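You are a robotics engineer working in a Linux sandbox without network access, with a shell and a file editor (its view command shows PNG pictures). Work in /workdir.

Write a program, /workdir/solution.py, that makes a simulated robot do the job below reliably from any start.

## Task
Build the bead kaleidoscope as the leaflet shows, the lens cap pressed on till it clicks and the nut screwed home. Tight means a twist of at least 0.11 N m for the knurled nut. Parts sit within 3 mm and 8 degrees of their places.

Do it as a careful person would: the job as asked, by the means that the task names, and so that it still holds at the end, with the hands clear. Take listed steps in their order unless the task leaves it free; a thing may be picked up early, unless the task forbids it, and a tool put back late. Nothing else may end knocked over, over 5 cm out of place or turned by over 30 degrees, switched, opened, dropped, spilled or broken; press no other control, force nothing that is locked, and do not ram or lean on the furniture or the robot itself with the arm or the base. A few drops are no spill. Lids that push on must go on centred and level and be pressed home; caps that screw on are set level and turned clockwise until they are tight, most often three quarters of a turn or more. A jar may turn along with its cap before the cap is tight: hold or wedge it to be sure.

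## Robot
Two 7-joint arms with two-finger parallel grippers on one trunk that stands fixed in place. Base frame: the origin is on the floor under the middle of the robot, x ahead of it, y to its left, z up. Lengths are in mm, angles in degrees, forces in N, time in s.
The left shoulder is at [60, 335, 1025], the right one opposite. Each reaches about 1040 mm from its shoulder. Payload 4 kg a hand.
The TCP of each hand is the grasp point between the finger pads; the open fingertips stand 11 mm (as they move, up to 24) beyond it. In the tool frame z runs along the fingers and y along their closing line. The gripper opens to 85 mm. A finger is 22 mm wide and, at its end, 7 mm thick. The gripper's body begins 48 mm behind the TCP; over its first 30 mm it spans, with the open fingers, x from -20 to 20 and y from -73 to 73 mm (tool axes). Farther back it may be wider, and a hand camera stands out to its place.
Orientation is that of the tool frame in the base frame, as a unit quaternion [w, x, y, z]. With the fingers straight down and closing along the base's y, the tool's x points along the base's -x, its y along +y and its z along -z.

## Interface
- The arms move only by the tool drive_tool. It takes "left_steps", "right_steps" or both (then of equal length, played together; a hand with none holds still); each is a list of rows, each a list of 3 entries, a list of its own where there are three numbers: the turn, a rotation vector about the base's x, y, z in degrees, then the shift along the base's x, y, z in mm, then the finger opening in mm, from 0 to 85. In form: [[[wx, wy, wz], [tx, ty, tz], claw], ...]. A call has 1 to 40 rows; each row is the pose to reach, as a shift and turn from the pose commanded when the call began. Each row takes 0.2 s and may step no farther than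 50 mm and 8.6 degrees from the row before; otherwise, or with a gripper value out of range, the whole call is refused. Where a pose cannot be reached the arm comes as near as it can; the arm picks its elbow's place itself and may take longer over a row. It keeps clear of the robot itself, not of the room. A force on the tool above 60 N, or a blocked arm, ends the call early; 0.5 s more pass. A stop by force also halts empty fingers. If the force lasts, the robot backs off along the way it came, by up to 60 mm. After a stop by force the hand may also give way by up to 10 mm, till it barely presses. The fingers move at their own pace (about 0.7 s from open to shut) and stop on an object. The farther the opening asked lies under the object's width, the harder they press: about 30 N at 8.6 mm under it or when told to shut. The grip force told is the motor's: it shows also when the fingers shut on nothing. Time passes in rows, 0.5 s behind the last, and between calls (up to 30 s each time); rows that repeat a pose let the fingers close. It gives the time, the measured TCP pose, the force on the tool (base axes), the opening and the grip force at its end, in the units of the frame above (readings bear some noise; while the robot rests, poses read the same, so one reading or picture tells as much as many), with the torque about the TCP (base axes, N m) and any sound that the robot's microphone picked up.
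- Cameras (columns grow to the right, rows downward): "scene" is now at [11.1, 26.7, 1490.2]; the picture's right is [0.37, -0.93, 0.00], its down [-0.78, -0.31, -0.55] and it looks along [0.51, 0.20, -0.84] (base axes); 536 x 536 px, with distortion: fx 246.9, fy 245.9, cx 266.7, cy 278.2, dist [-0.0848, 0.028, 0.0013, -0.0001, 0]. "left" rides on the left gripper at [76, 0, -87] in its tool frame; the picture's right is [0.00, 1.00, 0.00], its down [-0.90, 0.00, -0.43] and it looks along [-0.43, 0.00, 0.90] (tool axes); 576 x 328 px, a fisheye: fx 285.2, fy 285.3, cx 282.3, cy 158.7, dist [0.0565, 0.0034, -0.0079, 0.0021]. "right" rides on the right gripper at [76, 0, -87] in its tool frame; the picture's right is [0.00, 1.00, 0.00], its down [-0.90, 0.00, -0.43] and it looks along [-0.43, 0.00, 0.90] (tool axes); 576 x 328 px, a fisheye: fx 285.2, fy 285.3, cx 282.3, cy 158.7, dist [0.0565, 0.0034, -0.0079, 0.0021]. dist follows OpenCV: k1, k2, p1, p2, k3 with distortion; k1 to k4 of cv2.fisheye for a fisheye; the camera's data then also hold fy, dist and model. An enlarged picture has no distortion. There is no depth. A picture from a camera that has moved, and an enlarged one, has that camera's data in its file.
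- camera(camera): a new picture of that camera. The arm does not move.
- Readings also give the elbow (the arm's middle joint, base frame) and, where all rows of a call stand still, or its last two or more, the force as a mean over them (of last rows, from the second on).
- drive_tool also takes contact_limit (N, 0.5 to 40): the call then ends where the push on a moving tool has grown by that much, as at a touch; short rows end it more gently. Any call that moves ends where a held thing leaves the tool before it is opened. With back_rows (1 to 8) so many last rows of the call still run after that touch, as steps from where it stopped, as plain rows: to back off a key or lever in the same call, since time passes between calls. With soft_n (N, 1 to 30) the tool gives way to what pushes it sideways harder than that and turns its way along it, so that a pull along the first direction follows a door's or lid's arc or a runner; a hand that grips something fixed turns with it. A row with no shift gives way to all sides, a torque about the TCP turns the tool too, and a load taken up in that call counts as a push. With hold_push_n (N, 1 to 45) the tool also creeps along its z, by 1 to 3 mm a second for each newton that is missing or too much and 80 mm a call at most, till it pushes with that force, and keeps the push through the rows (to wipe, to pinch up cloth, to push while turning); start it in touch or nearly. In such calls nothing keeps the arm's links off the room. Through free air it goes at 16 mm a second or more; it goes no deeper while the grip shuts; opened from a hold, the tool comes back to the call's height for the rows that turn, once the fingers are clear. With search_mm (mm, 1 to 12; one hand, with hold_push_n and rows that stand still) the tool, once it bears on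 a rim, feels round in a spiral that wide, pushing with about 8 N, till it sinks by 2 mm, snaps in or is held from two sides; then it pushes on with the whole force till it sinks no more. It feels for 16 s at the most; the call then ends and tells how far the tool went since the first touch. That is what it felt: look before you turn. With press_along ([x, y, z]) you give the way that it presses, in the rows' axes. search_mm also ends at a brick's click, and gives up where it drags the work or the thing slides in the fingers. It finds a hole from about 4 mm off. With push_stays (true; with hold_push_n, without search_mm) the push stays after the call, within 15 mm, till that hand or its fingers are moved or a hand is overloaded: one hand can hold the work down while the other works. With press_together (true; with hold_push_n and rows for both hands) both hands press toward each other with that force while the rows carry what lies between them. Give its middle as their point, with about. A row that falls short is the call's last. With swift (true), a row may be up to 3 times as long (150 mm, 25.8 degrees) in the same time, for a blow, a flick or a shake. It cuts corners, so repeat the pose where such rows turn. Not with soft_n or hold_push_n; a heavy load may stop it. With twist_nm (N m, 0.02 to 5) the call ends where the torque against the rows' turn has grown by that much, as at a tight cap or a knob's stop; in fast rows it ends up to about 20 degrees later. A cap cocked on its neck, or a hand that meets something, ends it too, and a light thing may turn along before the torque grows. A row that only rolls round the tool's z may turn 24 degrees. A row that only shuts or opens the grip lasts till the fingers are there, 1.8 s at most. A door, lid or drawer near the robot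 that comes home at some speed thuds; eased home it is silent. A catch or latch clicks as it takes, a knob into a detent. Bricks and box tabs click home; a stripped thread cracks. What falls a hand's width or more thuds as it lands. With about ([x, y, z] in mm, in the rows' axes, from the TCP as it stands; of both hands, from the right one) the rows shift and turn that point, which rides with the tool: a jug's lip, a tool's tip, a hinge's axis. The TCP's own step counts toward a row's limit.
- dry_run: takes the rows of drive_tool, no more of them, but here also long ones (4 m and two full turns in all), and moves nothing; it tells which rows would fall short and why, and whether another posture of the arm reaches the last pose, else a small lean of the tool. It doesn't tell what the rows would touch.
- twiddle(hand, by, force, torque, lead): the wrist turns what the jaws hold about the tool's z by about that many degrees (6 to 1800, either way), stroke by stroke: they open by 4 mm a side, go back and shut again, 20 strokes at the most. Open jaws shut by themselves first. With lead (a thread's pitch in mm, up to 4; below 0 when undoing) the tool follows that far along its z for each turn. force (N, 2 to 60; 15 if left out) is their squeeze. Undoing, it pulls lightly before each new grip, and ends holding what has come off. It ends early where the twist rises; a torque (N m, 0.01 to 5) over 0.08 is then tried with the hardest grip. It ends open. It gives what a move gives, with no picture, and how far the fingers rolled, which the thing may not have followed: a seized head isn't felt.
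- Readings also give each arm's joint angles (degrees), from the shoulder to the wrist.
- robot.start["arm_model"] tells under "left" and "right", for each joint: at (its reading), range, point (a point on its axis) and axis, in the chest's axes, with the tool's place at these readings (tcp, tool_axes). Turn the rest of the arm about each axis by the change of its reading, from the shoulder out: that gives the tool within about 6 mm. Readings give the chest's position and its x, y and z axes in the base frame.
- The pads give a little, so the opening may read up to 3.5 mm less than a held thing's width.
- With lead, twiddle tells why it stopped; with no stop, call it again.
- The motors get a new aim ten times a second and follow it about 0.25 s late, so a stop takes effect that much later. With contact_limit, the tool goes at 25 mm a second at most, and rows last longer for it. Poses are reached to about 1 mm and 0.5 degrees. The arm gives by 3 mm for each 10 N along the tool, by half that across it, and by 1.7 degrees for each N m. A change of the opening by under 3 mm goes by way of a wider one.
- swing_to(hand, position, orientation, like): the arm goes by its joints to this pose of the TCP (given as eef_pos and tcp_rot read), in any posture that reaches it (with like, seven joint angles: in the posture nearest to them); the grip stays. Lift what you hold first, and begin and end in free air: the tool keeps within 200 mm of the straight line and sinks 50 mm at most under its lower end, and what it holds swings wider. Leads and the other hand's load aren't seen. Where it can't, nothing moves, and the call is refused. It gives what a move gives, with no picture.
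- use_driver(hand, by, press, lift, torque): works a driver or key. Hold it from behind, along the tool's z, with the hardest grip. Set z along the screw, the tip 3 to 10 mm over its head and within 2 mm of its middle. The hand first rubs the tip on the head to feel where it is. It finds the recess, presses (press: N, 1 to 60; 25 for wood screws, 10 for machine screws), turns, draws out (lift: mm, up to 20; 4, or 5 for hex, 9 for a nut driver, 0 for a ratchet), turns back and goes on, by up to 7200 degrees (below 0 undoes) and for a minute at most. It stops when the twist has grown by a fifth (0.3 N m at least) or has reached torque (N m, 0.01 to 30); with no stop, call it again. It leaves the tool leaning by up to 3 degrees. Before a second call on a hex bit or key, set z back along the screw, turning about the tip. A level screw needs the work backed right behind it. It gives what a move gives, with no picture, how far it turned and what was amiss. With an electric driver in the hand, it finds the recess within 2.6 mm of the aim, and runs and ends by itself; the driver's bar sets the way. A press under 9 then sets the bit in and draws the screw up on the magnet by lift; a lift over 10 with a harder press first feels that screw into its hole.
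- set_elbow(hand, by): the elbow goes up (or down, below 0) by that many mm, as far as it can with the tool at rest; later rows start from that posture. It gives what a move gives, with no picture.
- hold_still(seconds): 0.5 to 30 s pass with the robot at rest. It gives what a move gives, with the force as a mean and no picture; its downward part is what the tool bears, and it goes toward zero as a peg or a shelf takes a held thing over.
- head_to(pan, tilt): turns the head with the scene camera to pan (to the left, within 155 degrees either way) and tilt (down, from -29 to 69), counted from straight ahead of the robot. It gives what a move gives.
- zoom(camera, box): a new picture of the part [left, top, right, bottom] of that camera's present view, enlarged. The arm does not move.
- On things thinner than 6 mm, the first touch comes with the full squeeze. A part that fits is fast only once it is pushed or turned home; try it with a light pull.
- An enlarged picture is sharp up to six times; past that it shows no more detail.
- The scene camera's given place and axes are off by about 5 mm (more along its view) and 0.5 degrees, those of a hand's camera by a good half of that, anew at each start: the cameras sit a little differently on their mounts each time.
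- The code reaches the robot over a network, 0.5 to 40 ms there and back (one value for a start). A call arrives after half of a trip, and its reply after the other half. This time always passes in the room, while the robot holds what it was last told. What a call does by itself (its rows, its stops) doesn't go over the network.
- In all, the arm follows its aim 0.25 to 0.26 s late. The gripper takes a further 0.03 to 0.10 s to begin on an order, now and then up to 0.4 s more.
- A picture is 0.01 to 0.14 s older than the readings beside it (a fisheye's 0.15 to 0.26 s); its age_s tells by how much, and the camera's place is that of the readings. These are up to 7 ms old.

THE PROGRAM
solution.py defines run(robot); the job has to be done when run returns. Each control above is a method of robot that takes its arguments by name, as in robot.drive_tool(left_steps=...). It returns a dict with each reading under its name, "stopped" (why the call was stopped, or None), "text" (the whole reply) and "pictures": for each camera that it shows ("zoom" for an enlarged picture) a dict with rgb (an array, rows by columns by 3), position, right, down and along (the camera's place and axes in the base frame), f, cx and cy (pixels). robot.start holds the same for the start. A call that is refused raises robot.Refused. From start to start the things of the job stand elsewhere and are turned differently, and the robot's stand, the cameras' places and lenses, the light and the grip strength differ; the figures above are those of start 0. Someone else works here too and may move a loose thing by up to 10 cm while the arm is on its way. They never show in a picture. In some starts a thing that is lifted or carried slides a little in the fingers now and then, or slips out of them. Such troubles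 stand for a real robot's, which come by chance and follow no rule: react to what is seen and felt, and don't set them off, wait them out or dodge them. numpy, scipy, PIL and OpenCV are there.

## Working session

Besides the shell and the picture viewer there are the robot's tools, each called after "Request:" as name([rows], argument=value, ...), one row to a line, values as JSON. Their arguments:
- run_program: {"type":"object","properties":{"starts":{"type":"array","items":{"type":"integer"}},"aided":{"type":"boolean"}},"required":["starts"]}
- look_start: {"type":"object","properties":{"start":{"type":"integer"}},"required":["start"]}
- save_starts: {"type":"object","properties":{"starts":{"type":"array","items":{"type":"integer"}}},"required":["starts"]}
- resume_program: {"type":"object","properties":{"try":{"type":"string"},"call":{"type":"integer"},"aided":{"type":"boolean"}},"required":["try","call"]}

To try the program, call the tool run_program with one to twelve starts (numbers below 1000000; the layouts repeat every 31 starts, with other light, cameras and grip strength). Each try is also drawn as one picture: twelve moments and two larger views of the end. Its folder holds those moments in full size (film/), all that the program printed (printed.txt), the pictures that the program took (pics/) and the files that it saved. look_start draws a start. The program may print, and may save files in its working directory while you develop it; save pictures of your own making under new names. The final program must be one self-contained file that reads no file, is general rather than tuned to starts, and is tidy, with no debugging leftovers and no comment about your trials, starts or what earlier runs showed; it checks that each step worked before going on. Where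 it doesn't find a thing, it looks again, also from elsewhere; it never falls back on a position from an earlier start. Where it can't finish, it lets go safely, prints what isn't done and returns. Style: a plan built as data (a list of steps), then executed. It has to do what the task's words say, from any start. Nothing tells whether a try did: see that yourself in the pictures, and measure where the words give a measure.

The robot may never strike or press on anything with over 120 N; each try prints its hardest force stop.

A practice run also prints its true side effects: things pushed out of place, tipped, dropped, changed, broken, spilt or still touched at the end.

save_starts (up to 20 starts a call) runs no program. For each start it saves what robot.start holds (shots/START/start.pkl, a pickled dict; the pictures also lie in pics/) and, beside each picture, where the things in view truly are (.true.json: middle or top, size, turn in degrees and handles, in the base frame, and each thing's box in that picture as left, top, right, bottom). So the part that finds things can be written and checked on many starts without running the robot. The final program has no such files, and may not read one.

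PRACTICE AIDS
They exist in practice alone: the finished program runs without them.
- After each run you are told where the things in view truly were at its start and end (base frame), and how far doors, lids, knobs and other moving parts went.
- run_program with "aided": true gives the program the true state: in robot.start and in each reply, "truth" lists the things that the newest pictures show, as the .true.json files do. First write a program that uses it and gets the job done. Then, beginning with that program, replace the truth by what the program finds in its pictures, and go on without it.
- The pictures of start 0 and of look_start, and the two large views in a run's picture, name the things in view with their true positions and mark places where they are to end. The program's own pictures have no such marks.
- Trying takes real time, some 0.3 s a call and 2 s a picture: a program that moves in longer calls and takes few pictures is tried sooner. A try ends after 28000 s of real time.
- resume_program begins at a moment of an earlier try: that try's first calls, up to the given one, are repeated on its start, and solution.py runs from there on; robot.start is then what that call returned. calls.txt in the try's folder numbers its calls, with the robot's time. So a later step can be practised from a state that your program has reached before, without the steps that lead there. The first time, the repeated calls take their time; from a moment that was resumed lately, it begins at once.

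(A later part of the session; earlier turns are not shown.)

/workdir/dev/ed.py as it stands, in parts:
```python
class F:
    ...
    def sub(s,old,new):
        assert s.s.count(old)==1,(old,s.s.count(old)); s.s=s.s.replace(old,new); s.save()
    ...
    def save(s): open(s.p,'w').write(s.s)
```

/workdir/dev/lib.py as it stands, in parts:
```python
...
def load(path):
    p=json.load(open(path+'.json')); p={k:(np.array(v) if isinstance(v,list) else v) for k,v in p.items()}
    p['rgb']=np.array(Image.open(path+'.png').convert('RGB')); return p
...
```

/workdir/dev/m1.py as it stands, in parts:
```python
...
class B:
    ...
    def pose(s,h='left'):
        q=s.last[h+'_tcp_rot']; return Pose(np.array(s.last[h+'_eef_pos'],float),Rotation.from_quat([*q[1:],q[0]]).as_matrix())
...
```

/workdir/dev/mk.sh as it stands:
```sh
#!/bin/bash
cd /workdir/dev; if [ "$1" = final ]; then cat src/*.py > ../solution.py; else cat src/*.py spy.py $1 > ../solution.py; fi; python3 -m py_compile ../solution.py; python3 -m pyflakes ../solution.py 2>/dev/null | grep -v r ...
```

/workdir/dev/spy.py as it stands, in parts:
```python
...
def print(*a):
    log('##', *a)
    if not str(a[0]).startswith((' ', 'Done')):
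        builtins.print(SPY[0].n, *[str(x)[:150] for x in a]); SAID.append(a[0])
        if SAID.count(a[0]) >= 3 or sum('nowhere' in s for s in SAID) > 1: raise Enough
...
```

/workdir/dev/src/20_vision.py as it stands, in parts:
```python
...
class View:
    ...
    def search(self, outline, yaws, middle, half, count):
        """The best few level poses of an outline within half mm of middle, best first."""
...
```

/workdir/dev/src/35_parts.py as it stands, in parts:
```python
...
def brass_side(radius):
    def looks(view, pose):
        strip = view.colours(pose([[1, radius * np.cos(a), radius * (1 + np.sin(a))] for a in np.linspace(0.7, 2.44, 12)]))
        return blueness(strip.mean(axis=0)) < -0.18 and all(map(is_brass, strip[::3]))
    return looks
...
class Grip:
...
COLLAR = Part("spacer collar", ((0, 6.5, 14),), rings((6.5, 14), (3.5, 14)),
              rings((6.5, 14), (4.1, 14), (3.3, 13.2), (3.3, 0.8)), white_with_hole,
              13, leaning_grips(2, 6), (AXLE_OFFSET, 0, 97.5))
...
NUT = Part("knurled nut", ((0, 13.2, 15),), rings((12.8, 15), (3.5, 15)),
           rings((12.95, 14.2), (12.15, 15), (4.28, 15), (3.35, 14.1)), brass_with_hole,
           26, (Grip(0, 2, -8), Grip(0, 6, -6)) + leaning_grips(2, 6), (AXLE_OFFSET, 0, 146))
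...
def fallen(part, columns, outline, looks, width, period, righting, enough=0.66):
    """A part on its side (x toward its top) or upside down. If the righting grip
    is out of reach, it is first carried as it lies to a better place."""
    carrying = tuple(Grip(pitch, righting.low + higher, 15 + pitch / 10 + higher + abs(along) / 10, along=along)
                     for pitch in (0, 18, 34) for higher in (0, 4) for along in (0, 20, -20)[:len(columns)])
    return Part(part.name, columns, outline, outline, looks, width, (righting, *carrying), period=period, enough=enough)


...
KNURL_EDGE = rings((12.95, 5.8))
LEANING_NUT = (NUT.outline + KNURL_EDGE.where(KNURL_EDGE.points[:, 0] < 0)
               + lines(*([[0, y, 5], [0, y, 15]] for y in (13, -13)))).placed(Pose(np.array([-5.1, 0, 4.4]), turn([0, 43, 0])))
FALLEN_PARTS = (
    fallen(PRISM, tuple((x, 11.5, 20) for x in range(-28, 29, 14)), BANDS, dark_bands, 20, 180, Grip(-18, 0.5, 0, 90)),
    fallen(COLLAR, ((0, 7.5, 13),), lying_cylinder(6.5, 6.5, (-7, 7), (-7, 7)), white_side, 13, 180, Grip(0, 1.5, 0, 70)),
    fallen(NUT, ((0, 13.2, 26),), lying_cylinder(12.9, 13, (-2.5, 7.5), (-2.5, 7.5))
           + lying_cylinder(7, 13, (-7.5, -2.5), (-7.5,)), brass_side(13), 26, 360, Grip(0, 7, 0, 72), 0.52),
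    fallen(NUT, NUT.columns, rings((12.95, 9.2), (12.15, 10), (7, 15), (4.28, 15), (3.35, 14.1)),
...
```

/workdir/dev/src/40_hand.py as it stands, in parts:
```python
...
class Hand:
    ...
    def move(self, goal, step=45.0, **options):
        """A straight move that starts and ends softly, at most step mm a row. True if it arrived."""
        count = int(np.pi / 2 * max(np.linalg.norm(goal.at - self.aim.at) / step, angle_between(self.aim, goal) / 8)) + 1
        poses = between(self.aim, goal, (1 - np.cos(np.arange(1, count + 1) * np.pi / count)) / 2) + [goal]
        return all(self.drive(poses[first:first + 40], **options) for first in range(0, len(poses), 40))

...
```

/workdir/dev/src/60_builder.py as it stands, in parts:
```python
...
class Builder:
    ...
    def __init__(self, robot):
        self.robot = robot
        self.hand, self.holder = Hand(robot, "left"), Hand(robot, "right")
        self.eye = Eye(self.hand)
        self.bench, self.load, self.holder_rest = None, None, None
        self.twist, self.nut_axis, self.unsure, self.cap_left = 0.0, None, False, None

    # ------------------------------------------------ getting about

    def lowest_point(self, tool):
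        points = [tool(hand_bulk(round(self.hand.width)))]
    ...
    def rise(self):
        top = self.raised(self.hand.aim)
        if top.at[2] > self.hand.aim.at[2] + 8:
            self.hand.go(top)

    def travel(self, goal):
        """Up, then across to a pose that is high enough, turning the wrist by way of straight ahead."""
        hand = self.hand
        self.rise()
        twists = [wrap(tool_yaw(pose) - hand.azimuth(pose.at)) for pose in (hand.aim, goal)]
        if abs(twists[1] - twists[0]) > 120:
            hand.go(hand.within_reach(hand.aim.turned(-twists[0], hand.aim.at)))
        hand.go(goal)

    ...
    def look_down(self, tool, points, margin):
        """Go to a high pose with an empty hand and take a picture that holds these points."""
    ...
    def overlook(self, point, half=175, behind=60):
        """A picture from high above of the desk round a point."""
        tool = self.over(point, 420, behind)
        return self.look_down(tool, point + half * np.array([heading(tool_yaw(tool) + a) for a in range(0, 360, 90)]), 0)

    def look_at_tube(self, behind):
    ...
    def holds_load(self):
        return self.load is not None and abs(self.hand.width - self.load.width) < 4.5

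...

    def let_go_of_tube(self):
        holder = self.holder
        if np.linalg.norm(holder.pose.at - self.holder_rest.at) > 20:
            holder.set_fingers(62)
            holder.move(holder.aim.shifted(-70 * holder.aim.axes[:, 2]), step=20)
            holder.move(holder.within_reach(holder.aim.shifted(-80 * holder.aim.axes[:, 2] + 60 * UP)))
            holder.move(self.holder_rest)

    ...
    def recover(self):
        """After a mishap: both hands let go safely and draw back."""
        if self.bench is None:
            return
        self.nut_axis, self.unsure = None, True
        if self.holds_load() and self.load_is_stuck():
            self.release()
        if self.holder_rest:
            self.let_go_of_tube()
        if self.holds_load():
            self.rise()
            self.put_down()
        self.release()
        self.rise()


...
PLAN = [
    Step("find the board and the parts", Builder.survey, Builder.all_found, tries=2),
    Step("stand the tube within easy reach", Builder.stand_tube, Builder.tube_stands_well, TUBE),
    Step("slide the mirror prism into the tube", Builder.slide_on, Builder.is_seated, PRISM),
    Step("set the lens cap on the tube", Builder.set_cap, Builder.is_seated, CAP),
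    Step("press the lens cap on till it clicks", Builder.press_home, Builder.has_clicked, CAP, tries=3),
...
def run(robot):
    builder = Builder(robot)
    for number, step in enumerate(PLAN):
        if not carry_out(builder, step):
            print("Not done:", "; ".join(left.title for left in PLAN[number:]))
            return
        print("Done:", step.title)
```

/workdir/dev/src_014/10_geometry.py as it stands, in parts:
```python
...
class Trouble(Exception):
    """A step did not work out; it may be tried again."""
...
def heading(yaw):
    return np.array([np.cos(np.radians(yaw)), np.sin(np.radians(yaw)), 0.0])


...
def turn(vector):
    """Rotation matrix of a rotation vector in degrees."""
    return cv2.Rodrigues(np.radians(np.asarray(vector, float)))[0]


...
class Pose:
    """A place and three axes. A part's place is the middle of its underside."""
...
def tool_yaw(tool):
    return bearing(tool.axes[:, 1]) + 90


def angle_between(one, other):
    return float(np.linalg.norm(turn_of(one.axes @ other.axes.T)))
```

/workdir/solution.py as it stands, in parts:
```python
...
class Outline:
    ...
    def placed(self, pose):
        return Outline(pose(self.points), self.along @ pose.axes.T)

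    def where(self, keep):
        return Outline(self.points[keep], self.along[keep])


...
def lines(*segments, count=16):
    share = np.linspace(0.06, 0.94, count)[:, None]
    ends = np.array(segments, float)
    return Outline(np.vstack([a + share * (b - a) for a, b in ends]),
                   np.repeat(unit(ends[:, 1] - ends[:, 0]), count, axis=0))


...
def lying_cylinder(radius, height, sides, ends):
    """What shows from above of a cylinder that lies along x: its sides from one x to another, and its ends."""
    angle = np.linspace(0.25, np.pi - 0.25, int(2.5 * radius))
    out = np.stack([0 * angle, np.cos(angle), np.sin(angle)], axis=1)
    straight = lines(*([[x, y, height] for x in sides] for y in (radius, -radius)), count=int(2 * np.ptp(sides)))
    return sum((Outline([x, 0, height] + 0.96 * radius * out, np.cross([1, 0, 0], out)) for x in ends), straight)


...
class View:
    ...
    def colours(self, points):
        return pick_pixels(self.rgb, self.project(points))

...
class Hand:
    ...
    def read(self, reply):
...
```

```bash
cd /workdir/dev; ./mk.sh final; wc -l ../solution.py; awk 'length>120{print FILENAME": "FNR": "length}' src/*.py; grep -n "#" ../solution.py | grep -v "# ------" | cut -c1-150
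```

```text
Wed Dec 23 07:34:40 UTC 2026
1611 ../solution.py
src/35_parts.py: 69: 123
src/35_parts.py: 167: 127
src/35_parts.py: 170: 122
src/40_hand.py: 82: 121
src/60_builder.py: 82: 121
258:        if half > 50 and np.ptp(outline.points[:, 2]) > 3:      # its look changes across the picture
321:# The hand camera as it is built, and the edges of the open finger pads, in the tool frame.
340:DESK_HEIGHT = 740.0                  # of any desk, roughly; the views of the board then tell it exactly
387:    return blueness(colour) < -0.05 and colour[1] > 0.6 * colour[0] or colour.min() > 200      # or white with glare
452:    pitch: float           # the tool's lean
453:    low: float             # the fingertips' height over the part's underside
455:    turn: float = 0.0      # how much further the tool leans before it puts a fallen part down
456:    along: float = 0.0     # how far from its middle a lying part is gripped
468:    columns: tuple         # its bulk as upright cylinders: (x, radius, top)
469:    face: Outline          # edges in one level plane: what is searched for
470:    outline: Outline       # all edges seen from above: what is measured by
471:    looks: object = None   # tells by colour whether an outline found is this part
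472:    width: float = 0.0     # between the fingers
474:    seat: tuple = (0, 0, 0)    # its place in the tube's frame, whose x points at the axle
475:    period: float = 0.0    # the turn after which it looks the same again; 0 if it is round
476:    enough: float = 0.66   # the share of its face that must show in a picture
561:        self.dismissed = []          # (posture, place) of sightings that proved false
562:        self.failed_grasps = []      # (posture, yaw) of grasps that came to nothing
695:        enough = 0.33 if part is COLLAR else 0.55      # the axle hides much of the collar
879:CLEAR_HEIGHT = AXLE_HEIGHT + 22      # over the felt: whatever travels keeps above this
880:EASY_REACH = 555.0                   # from the shoulder, level
881:YAW_PLAY = 125.0                     # how far the wrist is turned from straight ahead, at most
893:        if part is PRISM:            # one finger on a face, the other on the edge opposite
897:        elif part.period:            # across a part that lies on its side
949:        cost += (max(flat(at - hand.shoulder * [1, -1, 1]) - 900, 0) / 20) ** 2      # for the other arm
969:SURVEYS = [[(-230, 0), (-75, -10), (80, -10), (215, 0)],          # places to look at, in the board's frame
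974:TWIST_AIMED_AT, TWIST_ENOUGH = 0.16, 0.135      # the second counts if the fingers keep slipping on the knurl
981:    pose: Pose             # in the tool frame
983:    source: Pose           # the tool's pose when it took the part
1137:            bench.failed_grasps.append((part, grasp.yaw))      # till it has worked
1337:        if 2 < slid < 12:            # it rests on the entrance, which tells its true height
```

```bash
cd /workdir/dev; python3 - <<'EOF'
import ast,re,collections
src=open('/workdir/solution.py').read(); t=ast.parse(src)
names=[n.name for n in ast.walk(t) if isinstance(n,(ast.FunctionDef,ast.ClassDef))]
for n in t.body:
    if isinstance(n,ast.Assign):
        for x in ast.walk(n.targets[0]):
            if isinstance(x,ast.Name): names.append(x.id)
print('unused:',[n for n in names if len(re.findall(r'\b'+n+r'\b',src))<2])
EOF
for r in 025 027; do for d in ../runs/${r}_start*; do echo -n "$(basename $d) "; grep "lowered" $d/trace.txt | awk '{printf "%s%s ", substr($5,1,1), $7}'; echo; done; done
```

```text
unused: ['__call__', '__mul__', '__add__']
025_start40 T37.5 T92.1 T97.1 T111.9 T128.0 T152.7 
025_start63 T38.5 T91.8 T97.9 T110.6 T126.9 T153.6 
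025_start65 T40.6 F98.6 T92.9 T97.9 T112.0 T127.8 T152.9 
025_start66 T38.9 T92.3 T98.3 T112.1 T129.0 T152.4 
025_start67 T41.1 T91.8 T97.9 T112.1 T128.7 T152.0 
025_start68 T40.9 T91.9 T98.1 T112.0 T128.7 T153.0 
025_start69 T39.3 T92.5 T97.8 T112.0 T128.9 T152.9 
025_start70 T40.2 F99.9 T92.1 T97.9 T112.2 T128.8 T153.0 
025_start71 T40.2 F99.0 T94.5 T92.2 T98.0 T111.8 T129.0 T152.6 
025_start72 T39.6 T92.5 T98.3 T111.9 T128.9 T152.4 
025_start73 T38.7 T92.2 T98.2 T111.9 T128.9 T152.8 
025_start74 T40.2 T92.1 T98.2 T112.0 T127.6 
027_start69 T39.1 T91.9 T97.9 T110.0 T127.7 T152.6 
027_start74 T39.6 T90.8 T98.3 T110.7 T126.0 T152.3 
027_start75 T42.0 T92.4 T98.0 T111.9 T128.8 T155.2 
027_start76 T42.4 T92.4 T98.0 T111.7 T129.0 T156.5 
027_start77 T37.6 T90.8 T96.6 T110.5 T127.8 T151.1 
027_start78 T92.1 T98.2 T111.6 T127.1 T152.7 
027_start79 T39.8 T92.5 T98.2 T112.0 T128.8 T152.5 
027_start80 T39.3 T92.5 T97.8 T111.8 T128.9 T153.9 
027_start81 T40.0 F100.5 F99.4 T93.4 T97.5 T111.8 T129.2 T156.6 
027_start93 T39.7 T92.5 T97.7 T111.6 T131.6 T152.9 
027_start94 T39.0 T92.2 T97.9 T111.9 T127.4 T152.7 
027_start95 T39.2 T92.2 T98.4 T112.0 T127.4 T154.6 
```

```bash
cd /workdir/dev; cat > slipstat.py <<'EOF'
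import glob,re,collections,numpy as np
lifts=[]; drops=[]; n=collections.Counter()
for f in sorted(sum([glob.glob('/workdir/runs/%s_start*/trace.txt'%r) for r in ('017','021','022','025','027')],[])):
    L=open(f).read().split('\n'); cur=None
    for i,l in enumerate(L):
        m=re.search(r'TOOK (.*?) p(-?\d+) l',l)
        if m:
            cur=m.group(1); n[cur.split('#')[0]]+=1; z0=None
            p=re.search(r'\[([\d.]+), ([\d.]+), ([\d.]+)\]',L[i-1]); p0=np.array(list(map(float,p.groups()))); top=0; continue
        if cur:
            p=re.search(r'\. l .*?\[([\d.]+), ([\d.]+), ([\d.]+)\]',l)
            if p: pp=np.array(list(map(float,p.groups()))); top=max(top,pp[2]-p0[2]+10)
            if 'left the tool' in l and '##' not in l or 'slipped' in l:
                drops.append((f.split('/')[3][:3]+'_'+f.split('/')[3][9:],cur,int(pp[2]-p0[2]+10),int(np.linalg.norm((pp-p0)[:2])))); cur=None
            elif 'PUT' in l or 'lowered' in l:
                if cur=='tube': lifts.append(int(top))
                cur=None
print(n); print('tube lifts',sorted(lifts))
for d in drops: print(d)
EOF
python3 slipstat.py
```

```text
Counter({'mirror prism': 83, 'knurled nut': 76, 'tube': 65, 'lens cap': 57, 'red wheel': 57, 'blue wheel': 56, 'spacer collar': 54})
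tube lifts [11, 11, 11, 11, 11, 11, 11, 11, 11, 11, 12, 12, 12, 12, 12, 12, 12, 12, 12, 12, 12, 12, 12, 12, 12, 12, 12, 12, 12, 12, 12, 12, 12, 12, 12, 12, 12, 13, 13, 13, 13, 13, 13, 13, 13, 13, 14, 21, 22, 22, 29, 30, 30, 30, 30, 30, 31, 31, 32, 32, 179, 180, 180]
('017_14', 'knurled nut', 180, 0)
('017_17', 'red wheel', 181, 2)
('021_37', 'tube', 16, 22)
('022_40', 'tube', 29, 3)
('022_48', 'blue wheel', 179, 1)
('022_48', 'red wheel', 176, 1)
('025_65', 'mirror prism#1', 11, 62)
('025_65', 'blue wheel', 53, 2)
('025_65', 'knurled nut', 180, 0)
('025_73', 'knurled nut', 179, 2)
('027_78', 'mirror prism', 38, 141)
('027_78', 'lens cap', 144, 0)
('027_80', 'red wheel', 179, 0)
('027_80', 'knurled nut', 116, 1)
```

```bash
cd /workdir/dev; cp -r src /workdir/dev/src_027; cat > e.py <<'EOF'
from ed import F
f=F('src/10_geometry.py')
f.s='''"""Build the bead kaleidoscope: prism, lens cap, collar, blue wheel, red wheel and nut go onto the tube.

Every part is found and measured by fitting its known outline to enlarged pictures of the left hand's camera.
The steps are listed in PLAN at the end; each has a check and is tried again after a mishap.
Lengths are in mm, angles in degrees, forces in N and twists in N m.
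"""
'''+f.s; f.save()
f=F('src/35_parts.py')
f.sub('''        strip = view.colours(pose([[1, radius * np.cos(a), radius * (1 + np.sin(a))] for a in np.linspace(0.7, 2.44, 12)]))
''','''        angles = np.linspace(0.7, 2.44, 12)
        strip = view.colours(pose([[1, radius * np.cos(a), radius * (1 + np.sin(a))] for a in angles]))
''')
f.sub('''LEANING_NUT = (NUT.outline + KNURL_EDGE.where(KNURL_EDGE.points[:, 0] < 0)
               + lines(*([[0, y, 5], [0, y, 15]] for y in (13, -13)))).placed(Pose(np.array([-5.1, 0, 4.4]), turn([0, 43, 0])))
''','''ON_BOSS_AND_KNURL = Pose(np.array([-5.1, 0, 4.4]), turn([0, 43, 0]))
LEANING_NUT = (NUT.outline + KNURL_EDGE.where(KNURL_EDGE.points[:, 0] < 0)
               + lines(*([[0, y, 5], [0, y, 15]] for y in (13, -13)))).placed(ON_BOSS_AND_KNURL)
''')
f.sub('''    fallen(COLLAR, ((0, 7.5, 13),), lying_cylinder(6.5, 6.5, (-7, 7), (-7, 7)), white_side, 13, 180, Grip(0, 1.5, 0, 70)),
''','''    fallen(COLLAR, ((0, 7.5, 13),), lying_cylinder(6.5, 6.5, (-7, 7), (-7, 7)), white_side, 13, 180,
           Grip(0, 1.5, 0, 70)),
''')
f=F('src/40_hand.py')
f.sub('''        count = int(np.pi / 2 * max(np.linalg.norm(goal.at - self.aim.at) / step, angle_between(self.aim, goal) / 8)) + 1
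''','''        steps = max(np.linalg.norm(goal.at - self.aim.at) / step, angle_between(self.aim, goal) / 8)
        count = int(np.pi / 2 * steps) + 1
''')
f=F('src/60_builder.py')
f.sub('''        return self.look_down(tool, point + half * np.array([heading(tool_yaw(tool) + a) for a in range(0, 360, 90)]), 0)
''','''        sides = np.array([heading(tool_yaw(tool) + angle) for angle in range(0, 360, 90)])
        return self.look_down(tool, point + half * sides, 0)
''')
f.sub('''        hand = self.hand
        self.rise()
        hand.opening = 85.0
''','''        hand = self.hand
        if self.holds_load():
            raise Trouble(f"the hand still holds the {self.load.part.name}")
        self.rise()
        hand.opening = 85.0
''')
f.sub('''    def let_go_of_tube(self):
        holder = self.holder
''','''    def let_go_of_tube(self):
        holder, self.nut_axis = self.holder, None
''')
f.sub("        self.nut_axis, self.unsure = None, True\n","        self.unsure = True\n")
f.sub('''        self.bench, self.load, self.holder_rest = None, None, None
        self.twist, self.nut_axis, self.unsure, self.cap_left = 0.0, None, False, None
''','''        self.bench, self.load, self.holder_rest = None, None, None
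        self.cap_left = None       # the cap as it was held, and the tool's pose, when it was let go on the tube
        self.nut_axis = None       # known while the right hand keeps hold of the tube
        self.twist = 0.0           # the highest that the nut has taken
        self.unsure = False        # whether a mishap may have moved the tube
''')
f.sub('''        print("Done:", step.title)
''','''        print("Done:", step.title)
    print(f"Finished. The nut was tightened with {builder.twist:.2f} N m.")
''')
EOF
python3 e.py; ./mk.sh final; awk 'length>120{print FILENAME": "FNR": "length}' src/*.py; tail -c 900 ../solution.py; grep -n "^# ----" -B3 ../solution.py | grep -v "^--" | awk 'NR%4!=0' | grep -v -- "-$" | head -20
```

```text
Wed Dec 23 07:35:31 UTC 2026
der.hands_are_clear),
]


def carry_out(builder, step):
    """Try a step till its check holds. True if it does."""
    mishaps = (Trouble, builder.robot.Refused)
    for _ in range(step.tries):
        try:
            try:
                step.do(builder, step.part)
            except mishaps as mishap:
                print(f"{step.title}: {mishap}")
                builder.recover()
            if step.check(builder, step.part):
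                return True
        except mishaps as mishap:
            print(f"{step.title}: {mishap}")
    return False


def run(robot):
    builder = Builder(robot)
    for number, step in enumerate(PLAN):
        if not carry_out(builder, step):
            print("Not done:", "; ".join(left.title for left in PLAN[number:]))
            return
        print("Done:", step.title)
    print(f"Finished. The nut was tightened with {builder.twist:.2f} N m.")
21-    """A step did not work out; it may be tried again."""
105-    return float(np.linalg.norm(turn_of(one.axes @ other.axes.T)))
341-    return fit([view], PADS, pads, "xyz", (0.6, 0.3)).inverse() * MOUNT
372-    return board
560-def postures(part):
561-    """All the ways in which this part may rest, upright first."""
562-    return [other for other in (TUBE, *LOOSE_PARTS, RING, *FALLEN_PARTS) if other.name == part.name]
736-        return other
884-        return view
972-    return [spots[index] for index in np.argsort(costs) if np.isfinite(costs[index])]
1575-        self.rise()
```

```bash
cd /workdir/dev; python3 - <<'EOF'
import glob
fs=sorted(glob.glob('src/*.py'))
for f in fs:
    s=open(f).read().strip('\n')+'\n'
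    if f!=fs[-1]: s+='\n\n'
    open(f,'w').write(s)
EOF
./mk.sh final; python3 -m pycodestyle --max-line-length=120 ../solution.py 2>&1 | head; python3 - <<'EOF'
import re
s=open('/workdir/solution.py').read()
print('4+ newlines:',len(re.findall(r'\n{4,}',s)),'headers ok:',all(s[m.start()-3:m.start()]=='\n\n\n' for m in re.finditer(r'^# ------',s,re.M)), 'open(' in s, 'truth' in s)
EOF
cp ../solution.py /workdir/dev/final_A.py; md5sum ../solution.py
```

```text
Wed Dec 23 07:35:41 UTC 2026
python3.13: No module named pycodestyle
4+ newlines: 0 headers ok: True False False
d35a22b2f3fae334e628986cf15cd2d8  ../solution.py
```

Request:
run_program(starts=[20,21,22,23,24,25,26,27,28,29,30])

```text
start 20: the program ran to its end; ended at 439 s after 208 calls; force stops 0; side effects: none; picture: runs/029_start20/film.png
truly, at the start (base frame, mm): kaleidoscope tube middle [689.0, 305.0, 817.0], turned 42.0 degrees; mirror prism middle [447.0, 572.0, 769.0], turned -164.0 degrees; spacer collar middle [595.0, 180.0, 737.0], turned -39.0 degrees; blue bead wheel middle [817.0, 276.0, 747.0], turned -176.0 degrees; red bead wheel middle [552.0, 344.0, 747.0], turned -77.0 degrees; lens cap middle [584.0, 524.0, 745.0], turned -105.0 degrees; knurled nut middle [710.0, 443.0, 746.0], turned -38.0 degrees; blue bead board middle [672.0, 320.0, 742.0], turned -44.0 degrees
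truly, at the end (base frame, mm): kaleidoscope tube middle [688.0, 304.0, 817.0], turned 40.0 degrees; mirror prism middle [683.0, 302.0, 798.0], turned -152.0 degrees; spacer collar middle [709.0, 321.0, 844.0], turned -37.0 degrees; blue bead wheel middle [708.0, 321.0, 859.0], turned -156.0 degrees; red bead wheel middle [709.0, 322.0, 876.0], turned -37.0 degrees; lens cap middle [687.0, 303.0, 836.0], turned -71.0 degrees; knurled nut middle [709.0, 322.0, 893.0], turned 60.0 degrees; blue bead board middle [672.0, 320.0, 742.0], turned -44.0 degrees
Done: find the board and the parts
Done: stand the tube within easy reach
Done: slide the mirror prism into the tube
Done: set the lens cap on the tube
Done: press the lens cap on till it clicks
Done: put the spacer collar on the axle
Done: put the blue wheel on the axle
Done: put the red wheel on the axle
Done: start the knurled nut on its thread
Done: screw the knurled nut home
Done: take both hands away
Finished. The nut was tightened with 0.17 N m.

start 21: the program ran to its end; ended at 475 s after 240 calls; force stops 0; side effects: none; picture: runs/029_start21/film.png
truly, at the start (base frame, mm): kaleidoscope tube middle [665.0, 321.0, 817.0], turned -69.0 degrees; mirror prism middle [586.0, 194.0, 769.0], turned 89.0 degrees; spacer collar middle [727.0, 407.0, 746.0], turned -46.0 degrees; blue bead wheel middle [826.0, 248.0, 747.0], turned -68.0 degrees; red bead wheel middle [712.0, 176.0, 747.0], turned -153.0 degrees; lens cap middle [577.0, 507.0, 745.0], turned -102.0 degrees; knurled nut middle [522.0, 311.0, 746.0], turned 146.0 degrees; blue bead board middle [671.0, 319.0, 742.0], turned -46.0 degrees; kaleidoscope leaflet middle [898.0, 510.0, 863.0], turned -57.0 degrees
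truly, at the end (base frame, mm): kaleidoscope tube middle [645.0, 330.0, 817.0], turned 33.0 degrees; mirror prism middle [641.0, 332.0, 798.0], turned 124.0 degrees; spacer collar middle [667.0, 344.0, 844.0], turned -13.0 degrees; blue bead wheel middle [668.0, 345.0, 859.0], turned -24.0 degrees; red bead wheel middle [668.0, 345.0, 876.0], turned -109.0 degrees; lens cap middle [644.0, 330.0, 836.0], turned -54.0 degrees; knurled nut middle [667.0, 345.0, 893.0], turned -176.0 degrees; blue bead board middle [671.0, 319.0, 742.0], turned -46.0 degrees
Done: find the board and the parts
Done: stand the tube within easy reach
Done: slide the mirror prism into the tube
set the lens cap on the tube: the lens cap is not where it was seen
Done: set the lens cap on the tube
Done: press the lens cap on till it clicks
Done: put the spacer collar on the axle
Done: put the blue wheel on the axle
Done: put the red wheel on the axle
Done: start the knurled nut on its thread
Done: screw the knurled nut home
Done: take both hands away
Finished. The nut was tightened with 0.19 N m.

start 22: the program ran to its end; ended at 523 s after 257 calls; force stops 1, the hardest at 66 N; side effects: none; picture: runs/029_start22/film.png
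truly, at the start (base frame, mm): kaleidoscope tube middle [523.0, 550.0, 808.0], turned -136.0 degrees; mirror prism middle [654.0, 482.0, 778.0], turned -124.0 degrees; spacer collar middle [588.0, 378.0, 746.0], turned 146.0 degrees; blue bead wheel middle [775.0, 281.0, 747.0], turned -135.0 degrees; red bead wheel middle [711.0, 169.0, 747.0], turned -39.0 degrees; lens cap middle [786.0, 105.0, 745.0], turned -38.0 degrees; knurled nut middle [653.0, 327.0, 746.0], turned -31.0 degrees
truly, at the end (base frame, mm): kaleidoscope tube middle [569.0, 412.0, 817.0], turned 17.0 degrees; mirror prism middle [564.0, 409.0, 798.0], turned -132.0 degrees; spacer collar middle [595.0, 419.0, 844.0], turned 165.0 degrees; blue bead wheel middle [594.0, 419.0, 859.0], turned -87.0 degrees; red bead wheel middle [594.0, 419.0, 876.0], turned -30.0 degrees; lens cap middle [567.0, 411.0, 836.0], turned 0.0 degrees; knurled nut middle [594.0, 419.0, 893.0], turned -12.0 degrees; blue bead board middle [707.0, 276.0, 742.0], turned -45.0 degrees
Done: find the board and the parts
Done: stand the tube within easy reach
Done: slide the mirror prism into the tube
Done: set the lens cap on the tube
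Done: press the lens cap on till it clicks
Done: put the spacer collar on the axle
Done: put the blue wheel on the axle
Done: put the red wheel on the axle
Done: start the knurled nut on its thread
Done: screw the knurled nut home
Done: take both hands away
Finished. The nut was tightened with 0.19 N m.

start 23: the program ran to its end; ended at 573 s after 290 calls; force stops 0; side effects: none; picture: runs/029_start23/film.png
truly, at the start (base frame, mm): kaleidoscope tube middle [590.0, 332.0, 817.0], turned 99.0 degrees; mirror prism middle [473.0, 557.0, 769.0], turned -25.0 degrees; spacer collar middle [460.0, 385.0, 746.0], turned -72.0 degrees; blue bead wheel middle [824.0, 253.0, 747.0], turned -87.0 degrees; red bead wheel middle [758.0, 127.0, 747.0], turned -31.0 degrees; lens cap middle [590.0, 524.0, 745.0], turned 140.0 degrees; knurled nut middle [653.0, 132.0, 740.0], turned 19.0 degrees; blue bead board middle [672.0, 311.0, 742.0], turned -45.0 degrees; kaleidoscope leaflet middle [823.0, 552.0, 863.0], turned -40.0 degrees
truly, at the end (base frame, mm): kaleidoscope tube middle [594.0, 333.0, 817.0], turned 36.0 degrees; mirror prism middle [597.0, 333.0, 798.0], turned -1.0 degrees; spacer collar middle [615.0, 349.0, 844.0], turned -31.0 degrees; blue bead wheel middle [615.0, 349.0, 859.0], turned -40.0 degrees; red bead wheel middle [615.0, 349.0, 876.0], turned 28.0 degrees; lens cap middle [592.0, 333.0, 836.0], turned 172.0 degrees; knurled nut middle [615.0, 349.0, 893.0], turned 113.0 degrees; blue bead board middle [672.0, 311.0, 742.0], turned -45.0 degrees
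Done: find the board and the parts
Done: stand the tube within easy reach
Done: slide the mirror prism into the tube
Done: set the lens cap on the tube
Done: press the lens cap on till it clicks
put the spacer collar on the axle: the spacer collar is not where it was seen
Done: put the spacer collar on the axle
Done: put the blue wheel on the axle
Done: put the red wheel on the axle
start the knurled nut on its thread: the left hand did not get through (stopped in row 2 (left hand): the held thing left the tool; the commanded pose is now the measured one)
Done: start the knurled nut on its thread
Done: screw the knurled nut home
Done: take both hands away
Finished. The nut was tightened with 0.18 N m.

start 24: the program ran to its end; ended at 513 s after 255 calls; force stops 0; side effects: none; picture: runs/029_start24/film.png
truly, at the start (base frame, mm): kaleidoscope tube middle [770.0, 299.0, 817.0], turned -175.0 degrees; mirror prism middle [744.0, 385.0, 778.0], turned -121.0 degrees; spacer collar middle [639.0, 385.0, 746.0], turned 3.0 degrees; blue bead wheel middle [870.0, 219.0, 747.0], turned -178.0 degrees; red bead wheel middle [751.0, 168.0, 747.0], turned 32.0 degrees; lens cap middle [585.0, 301.0, 745.0], turned -30.0 degrees; knurled nut middle [543.0, 230.0, 737.0], turned 58.0 degrees; blue bead board middle [672.0, 311.0, 742.0], turned -45.0 degrees
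truly, at the end (base frame, mm): kaleidoscope tube middle [552.0, 430.0, 817.0], turned 42.0 degrees; mirror prism middle [551.0, 426.0, 798.0], turned -107.0 degrees; spacer collar middle [572.0, 448.0, 844.0], turned -6.0 degrees; blue bead wheel middle [572.0, 448.0, 859.0], turned -125.0 degrees; red bead wheel middle [572.0, 448.0, 876.0], turned 76.0 degrees; lens cap middle [551.0, 429.0, 836.0], turned 12.0 degrees; knurled nut middle [572.0, 448.0, 893.0], turned 70.0 degrees; blue bead board middle [672.0, 311.0, 742.0], turned -45.0 degrees
Done: find the board and the parts
Done: stand the tube within easy reach
Done: slide the mirror prism into the tube
Done: set the lens cap on the tube
Done: press the lens cap on till it clicks
Done: put the spacer collar on the axle
Done: put the blue wheel on the axle
put the red wheel on the axle: the left hand did not get through (stopped in row 7 (left hand): the held thing left the tool; the commanded pose is now the measured one)
Done: put the red wheel on the axle
Done: start the knurled nut on its thread
Done: screw the knurled nut home
Done: take both hands away
Finished. The nut was tightened with 0.16 N m.

start 25: the program ran to its end; ended at 583 s after 292 calls; force stops 0; side effects: none; picture: runs/029_start25/film.png
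truly, at the start (base frame, mm): kaleidoscope tube middle [674.0, 389.0, 817.0], turned -134.0 degrees; mirror prism middle [396.0, 508.0, 735.0], turned -88.0 degrees; spacer collar middle [558.0, 400.0, 746.0], turned 8.0 degrees; blue bead wheel middle [800.0, 234.0, 747.0], turned -47.0 degrees; red bead wheel middle [647.0, 242.0, 747.0], turned 126.0 degrees; lens cap middle [596.0, 357.0, 745.0], turned -40.0 degrees; knurled nut middle [524.0, 311.0, 746.0], turned -153.0 degrees
truly, at the end (base frame, mm): kaleidoscope tube middle [511.0, 483.0, 817.0], turned 45.0 degrees; mirror prism middle [512.0, 483.0, 798.0], turned 21.0 degrees; spacer collar middle [530.0, 503.0, 844.0], turned 23.0 degrees; blue bead wheel middle [529.0, 502.0, 859.0], turned 6.0 degrees; red bead wheel middle [529.0, 502.0, 876.0], turned -179.0 degrees; lens cap middle [510.0, 482.0, 836.0], turned 5.0 degrees; knurled nut middle [529.0, 502.0, 893.0], turned -132.0 degrees; blue bead board middle [634.0, 333.0, 742.0], turned -48.0 degrees
Done: find the board and the parts
Done: stand the tube within easy reach
Done: slide the mirror prism into the tube
Done: set the lens cap on the tube
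Done: press the lens cap on till it clicks
Done: put the spacer collar on the axle
Done: put the blue wheel on the axle
Done: put the red wheel on the axle
Done: start the knurled nut on its thread
Done: screw the knurled nut home
Done: take both hands away
Finished. The nut was tightened with 0.18 N m.

start 26: the program ran to its end; ended at 475 s after 254 calls; force stops 0; side effects: none; picture: runs/029_start26/film.png
truly, at the start (base frame, mm): kaleidoscope tube middle [719.0, 391.0, 817.0], turned 10.0 degrees; mirror prism middle [594.0, 309.0, 778.0], turned -36.0 degrees; spacer collar middle [587.0, 200.0, 737.0], turned 90.0 degrees; blue bead wheel middle [790.0, 309.0, 747.0], turned 144.0 degrees; red bead wheel middle [757.0, 143.0, 747.0], turned -164.0 degrees; lens cap middle [700.0, 235.0, 745.0], turned 169.0 degrees; knurled nut middle [464.0, 301.0, 737.0], turned -40.0 degrees
truly, at the end (base frame, mm): kaleidoscope tube middle [553.0, 431.0, 817.0], turned 39.0 degrees; mirror prism middle [554.0, 431.0, 798.0], turned 8.0 degrees; spacer collar middle [573.0, 447.0, 844.0], turned 89.0 degrees; blue bead wheel middle [573.0, 448.0, 859.0], turned -177.0 degrees; red bead wheel middle [573.0, 448.0, 876.0], turned -105.0 degrees; lens cap middle [551.0, 430.0, 836.0], turned -142.0 degrees; knurled nut middle [573.0, 448.0, 893.0], turned 70.0 degrees; blue bead board middle [672.0, 311.0, 742.0], turned -45.0 degrees
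Done: find the board and the parts
Done: stand the tube within easy reach
Done: slide the mirror prism into the tube
Done: set the lens cap on the tube
Done: press the lens cap on till it clicks
Done: put the spacer collar on the axle
Done: put the blue wheel on the axle
Done: put the red wheel on the axle
Done: start the knurled nut on its thread
Done: screw the knurled nut home
Done: take both hands away
Finished. The nut was tightened with 0.18 N m.

start 27: the program ran to its end; ended at 475 s after 231 calls; force stops 0; side effects: none; picture: runs/029_start27/film.png
truly, at the start (base frame, mm): kaleidoscope tube middle [639.0, 430.0, 817.0], turned -19.0 degrees; mirror prism middle [484.0, 365.0, 778.0], turned 133.0 degrees; spacer collar middle [627.0, 211.0, 746.0], turned -6.0 degrees; blue bead wheel middle [746.0, 316.0, 747.0], turned 117.0 degrees; red bead wheel middle [576.0, 319.0, 747.0], turned -134.0 degrees; lens cap middle [537.0, 528.0, 745.0], turned 16.0 degrees; knurled nut middle [747.0, 157.0, 746.0], turned -50.0 degrees; blue bead board middle [629.0, 358.0, 742.0], turned -45.0 degrees
truly, at the end (base frame, mm): kaleidoscope tube middle [593.0, 427.0, 817.0], turned 40.0 degrees; mirror prism middle [590.0, 428.0, 798.0], turned 129.0 degrees; spacer collar middle [613.0, 445.0, 844.0], turned -7.0 degrees; blue bead wheel middle [613.0, 444.0, 859.0], turned 155.0 degrees; red bead wheel middle [613.0, 444.0, 876.0], turned -95.0 degrees; lens cap middle [592.0, 426.0, 836.0], turned 7.0 degrees; knurled nut middle [613.0, 444.0, 893.0], turned 31.0 degrees; blue bead board middle [629.0, 358.0, 742.0], turned -45.0 degrees
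Done: find the board and the parts
Done: stand the tube within easy reach
Done: slide the mirror prism into the tube
set the lens cap on the tube: the lens cap is not where it was seen
Done: set the lens cap on the tube
Done: press the lens cap on till it clicks
Done: put the spacer collar on the axle
Done: put the blue wheel on the axle
Done: put the red wheel on the axle
Done: start the knurled nut on its thread
Done: screw the knurled nut home
Done: take both hands away
Finished. The nut was tightened with 0.17 N m.

start 28: the program ran to its end; ended at 553 s after 300 calls; force stops 0; side effects: none; picture: runs/029_start28/film.png
truly, at the start (base frame, mm): kaleidoscope tube middle [676.0, 352.0, 817.0], turned -45.0 degrees; mirror prism middle [624.0, 145.0, 769.0], turned -3.0 degrees; spacer collar middle [469.0, 303.0, 737.0], turned -114.0 degrees; blue bead wheel middle [830.0, 232.0, 747.0], turned -45.0 degrees; red bead wheel middle [700.0, 187.0, 747.0], turned -129.0 degrees; lens cap middle [596.0, 385.0, 745.0], turned -168.0 degrees; knurled nut middle [745.0, 297.0, 746.0], turned 134.0 degrees; blue bead board middle [661.0, 325.0, 742.0], turned -45.0 degrees
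truly, at the end (base frame, mm): kaleidoscope tube middle [608.0, 279.0, 817.0], turned 14.0 degrees; mirror prism middle [609.0, 280.0, 798.0], turned 46.0 degrees; spacer collar middle [633.0, 285.0, 844.0], turned -139.0 degrees; blue bead wheel middle [634.0, 285.0, 859.0], turned -13.0 degrees; red bead wheel middle [633.0, 285.0, 876.0], turned -135.0 degrees; lens cap middle [606.0, 278.0, 836.0], turned -154.0 degrees; knurled nut middle [633.0, 285.0, 893.0], turned -84.0 degrees; blue bead board middle [661.0, 325.0, 742.0], turned -45.0 degrees
Done: find the board and the parts
Done: stand the tube within easy reach
Done: slide the mirror prism into the tube
Done: set the lens cap on the tube
Done: press the lens cap on till it clicks
Done: put the spacer collar on the axle
Done: put the blue wheel on the axle
Done: put the red wheel on the axle
Done: start the knurled nut on its thread
Done: screw the knurled nut home
Done: take both hands away
Finished. The nut was tightened with 0.18 N m.

start 29: the program ran to its end; ended at 493 s after 250 calls; force stops 0; side effects: none; picture: runs/029_start29/film.png
truly, at the start (base frame, mm): kaleidoscope tube middle [552.0, 367.0, 817.0], turned 84.0 degrees; mirror prism middle [449.0, 381.0, 778.0], turned -26.0 degrees; spacer collar middle [573.0, 181.0, 737.0], turned -154.0 degrees; blue bead wheel middle [825.0, 252.0, 747.0], turned -137.0 degrees; red bead wheel middle [687.0, 186.0, 747.0], turned -78.0 degrees; lens cap middle [419.0, 587.0, 736.0], turned 23.0 degrees; knurled nut middle [724.0, 389.0, 746.0], turned 71.0 degrees; blue bead board middle [636.0, 346.0, 742.0], turned -45.0 degrees; kaleidoscope leaflet middle [747.0, 628.0, 863.0], turned -45.0 degrees
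truly, at the end (base frame, mm): kaleidoscope tube middle [590.0, 376.0, 817.0], turned 32.0 degrees; mirror prism middle [591.0, 371.0, 798.0], turned -57.0 degrees; spacer collar middle [612.0, 390.0, 844.0], turned -90.0 degrees; blue bead wheel middle [613.0, 390.0, 859.0], turned -96.0 degrees; red bead wheel middle [613.0, 390.0, 876.0], turned -35.0 degrees; lens cap middle [589.0, 375.0, 836.0], turned -9.0 degrees; knurled nut middle [613.0, 390.0, 893.0], turned -39.0 degrees; blue bead board middle [636.0, 347.0, 742.0], turned -45.0 degrees
Done: find the board and the parts
Done: stand the tube within easy reach
Done: slide the mirror prism into the tube
Done: set the lens cap on the tube
Done: press the lens cap on till it clicks
Done: put the spacer collar on the axle
Done: put the blue wheel on the axle
Done: put the red wheel on the axle
Done: start the knurled nut on its thread
Done: screw the knurled nut home
Done: take both hands away
Finished. The nut was tightened with 0.17 N m.

start 30: the program ran to its end; ended at 466 s after 234 calls; force stops 0; side effects: none; picture: runs/029_start30/film.png
truly, at the start (base frame, mm): kaleidoscope tube middle [583.0, 289.0, 817.0], turned -68.0 degrees; mirror prism middle [700.0, 378.0, 778.0], turned 123.0 degrees; spacer collar middle [437.0, 606.0, 737.0], turned 64.0 degrees; blue bead wheel middle [786.0, 263.0, 747.0], turned -143.0 degrees; red bead wheel middle [681.0, 224.0, 747.0], turned -42.0 degrees; lens cap middle [440.0, 407.0, 745.0], turned -112.0 degrees; knurled nut middle [713.0, 312.0, 746.0], turned -132.0 degrees
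truly, at the end (base frame, mm): kaleidoscope tube middle [583.0, 322.0, 817.0], turned 36.0 degrees; mirror prism middle [580.0, 321.0, 798.0], turned -177.0 degrees; spacer collar middle [605.0, 338.0, 844.0], turned 58.0 degrees; blue bead wheel middle [605.0, 338.0, 859.0], turned -97.0 degrees; red bead wheel middle [605.0, 338.0, 876.0], turned -17.0 degrees; lens cap middle [582.0, 321.0, 836.0], turned -40.0 degrees; knurled nut middle [605.0, 338.0, 893.0], turned -95.0 degrees; blue bead board middle [627.0, 335.0, 742.0], turned -42.0 degrees
Done: find the board and the parts
Done: stand the tube within easy reach
Done: slide the mirror prism into the tube
Done: set the lens cap on the tube
Done: press the lens cap on till it clicks
Done: put the spacer collar on the axle
Done: put the blue wheel on the axle
Done: put the red wheel on the axle
Done: start the knurled nut on its thread
Done: screw the knurled nut home
Done: take both hands away
Finished. The nut was tightened with 0.18 N m.
```

```bash
cd /workdir/runs/029_start22; ls; grep -v "drive_tool$\|zoom$" calls.txt | head -20; awk '{printf "%s:%s%s ", $1, $2, substr($4,1,1)}' calls.txt | fold -w 200 | head -8
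```

```text
calls.txt
film
film.png
pics
printed.txt
solution.py
1 11.1 s swing_to
3 16.5 s swing_to
29 90.5 s swing_to
137 291.6 s swing_to
1:11.1s 2:12.0d 3:16.5s 4:17.4d 5:18.4d 6:18.4z 7:20.1d 8:20.1z 9:21.9d 10:21.9z 11:23.7d 12:23.7z 13:40.2d 14:40.2z 15:43.4d 16:44.6d 17:44.6z 18:45.7d 19:53.6d 20:54.7d 21:56.0d 22:59.3d 23:65.4d 24
:73.0d 25:75.8d 26:76.9d 27:78.6d 28:83.8d 29:90.5s 30:91.5d 31:91.5z 32:92.7d 33:92.8z 34:96.4d 35:97.3d 36:97.4z 37:98.4d 38:104.5d 39:105.8d 40:107.2d 41:108.2d 42:111.7d 43:112.6d 44:115.5d 45:116
.6d 46:118.1d 47:119.4d 48:119.4z 49:121.9d 50:121.9z 51:125.8d 52:129.6d 53:129.6z 54:131.4d 55:133.8d 56:135.1d 57:136.4d 58:138.3d 59:140.8d 60:140.8z 61:142.7d 62:146.0d 63:146.9d 64:153.7d 65:154
.8d 66:156.2d 67:157.5d 68:157.5z 69:160.3d 70:160.3z 71:163.8d 72:170.3d 73:170.3z 74:171.7d 75:173.7d 76:174.8d 77:176.1d 78:178.0d 79:180.5d 80:180.5z 81:182.5d 82:185.8d 83:186.8d 84:189.2d 85:190
.1d 86:191.6d 87:192.5d 88:194.7d 89:195.8d 90:197.2d 91:198.5d 92:198.5z 93:200.1d 94:203.1d 95:209.9d 96:210.8d 97:212.1d 98:214.0d 99:214.0z 100:217.6d 101:224.0d 102:224.0z 103:225.2d 104:227.1d 1
05:228.2d 106:229.6d 107:231.5d 108:233.6d 109:233.6z 110:235.2d 111:236.2d 112:237.1d 113:245.3d 114:246.4d 115:247.7d 116:249.2d 117:249.2z 118:251.7d 119:251.8z 120:256.1d 121:262.3d 122:262.3z 123
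:263.5d 124:265.2d 125:266.5d 126:267.9d 127:269.8d 128:272.6d 129:272.6z 130:275.0d 131:276.0d 132:276.9d 133:285.1d 134:286.2d 135:287.5d 136:289.1d 137:291.6s 138:292.6d 139:292.6z 140:294.9d 141:2
94.9z 142:297.3d 143:303.6d 144:303.6z 145:304.8d 146:306.5d 147:307.8d 148:309.1d 149:311.0d 150:312.9d 151:313.0z 152:315.3d 153:316.3d 154:317.2d 155:323.5d 156:324.6d 157:325.8d 158:327.3d 159:327
```

View /workdir/runs/029_start22/film.png

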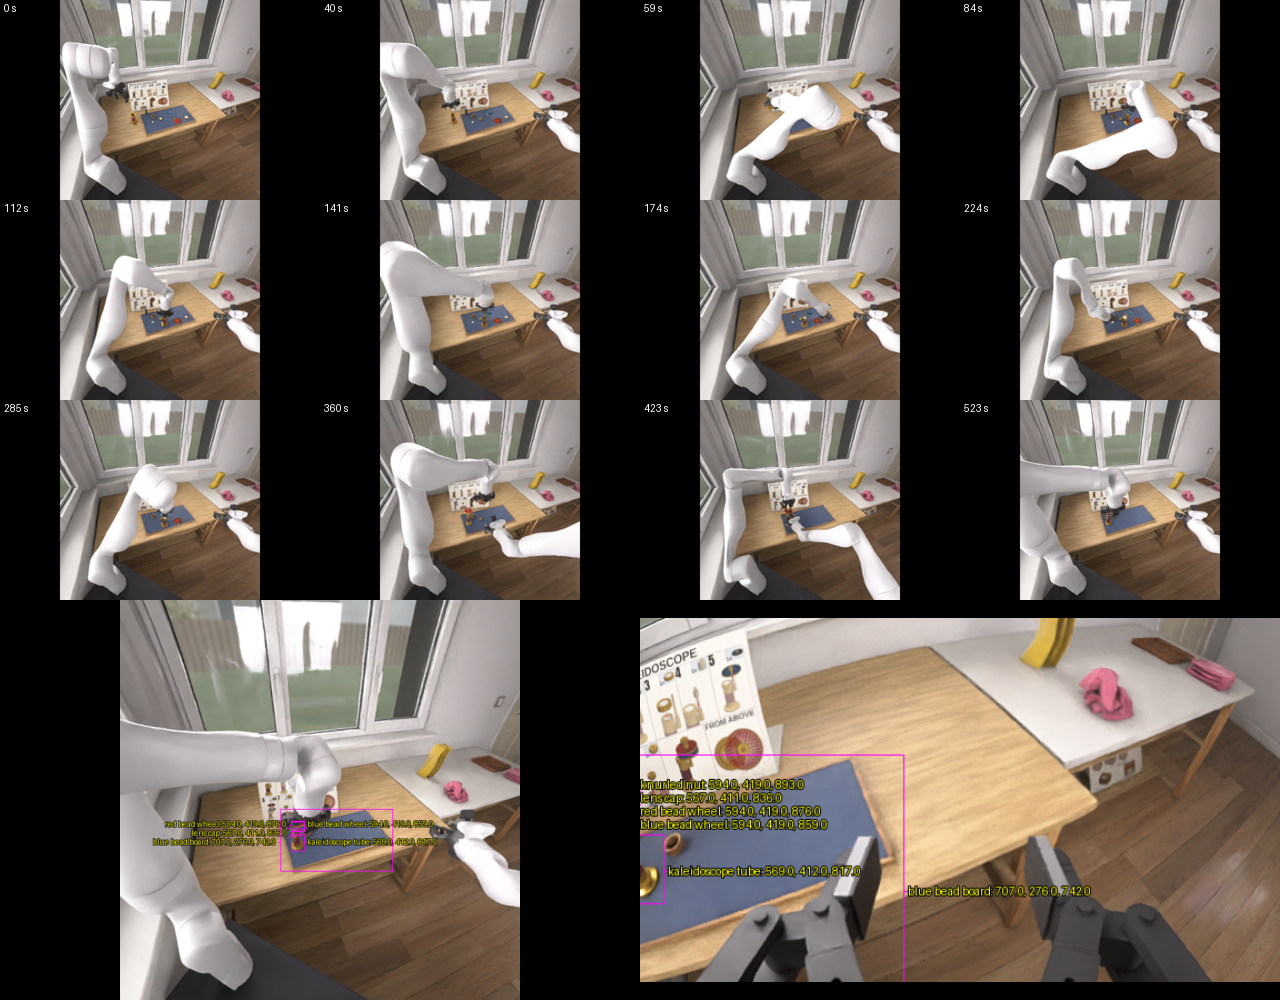

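```bash
cd /workdir/dev; ./mk.sh
```

```text
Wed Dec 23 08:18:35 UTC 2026
```

Request:
run_program(starts=[22], aided=true)

```text
start 22: the program ran to its end; ended at 590 s after 307 calls; force stops 0; side effects: none; picture: runs/030_start22/film.png
truly, at the start (base frame, mm): kaleidoscope tube middle [523.0, 550.0, 808.0], turned -136.0 degrees; mirror prism middle [654.0, 482.0, 778.0], turned -124.0 degrees; spacer collar middle [588.0, 378.0, 746.0], turned 146.0 degrees; blue bead wheel middle [775.0, 281.0, 747.0], turned -135.0 degrees; red bead wheel middle [711.0, 169.0, 747.0], turned -39.0 degrees; lens cap middle [786.0, 105.0, 745.0], turned -38.0 degrees; knurled nut middle [653.0, 327.0, 746.0], turned -31.0 degrees
truly, at the end (base frame, mm): kaleidoscope tube middle [622.0, 253.0, 817.0], turned 31.0 degrees; mirror prism middle [618.0, 250.0, 798.0], turned -118.0 degrees; spacer collar middle [645.0, 267.0, 844.0], turned 177.0 degrees; blue bead wheel middle [645.0, 267.0, 859.0], turned -82.0 degrees; red bead wheel middle [645.0, 267.0, 876.0], turned -28.0 degrees; lens cap middle [621.0, 253.0, 836.0], turned 14.0 degrees; knurled nut middle [645.0, 267.0, 893.0], turned 86.0 degrees; blue bead board middle [707.0, 276.0, 742.0], turned -45.0 degrees
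307 Finished. The nut was tightened with 0.18 N m.
twist 0.18 wall 1350
```

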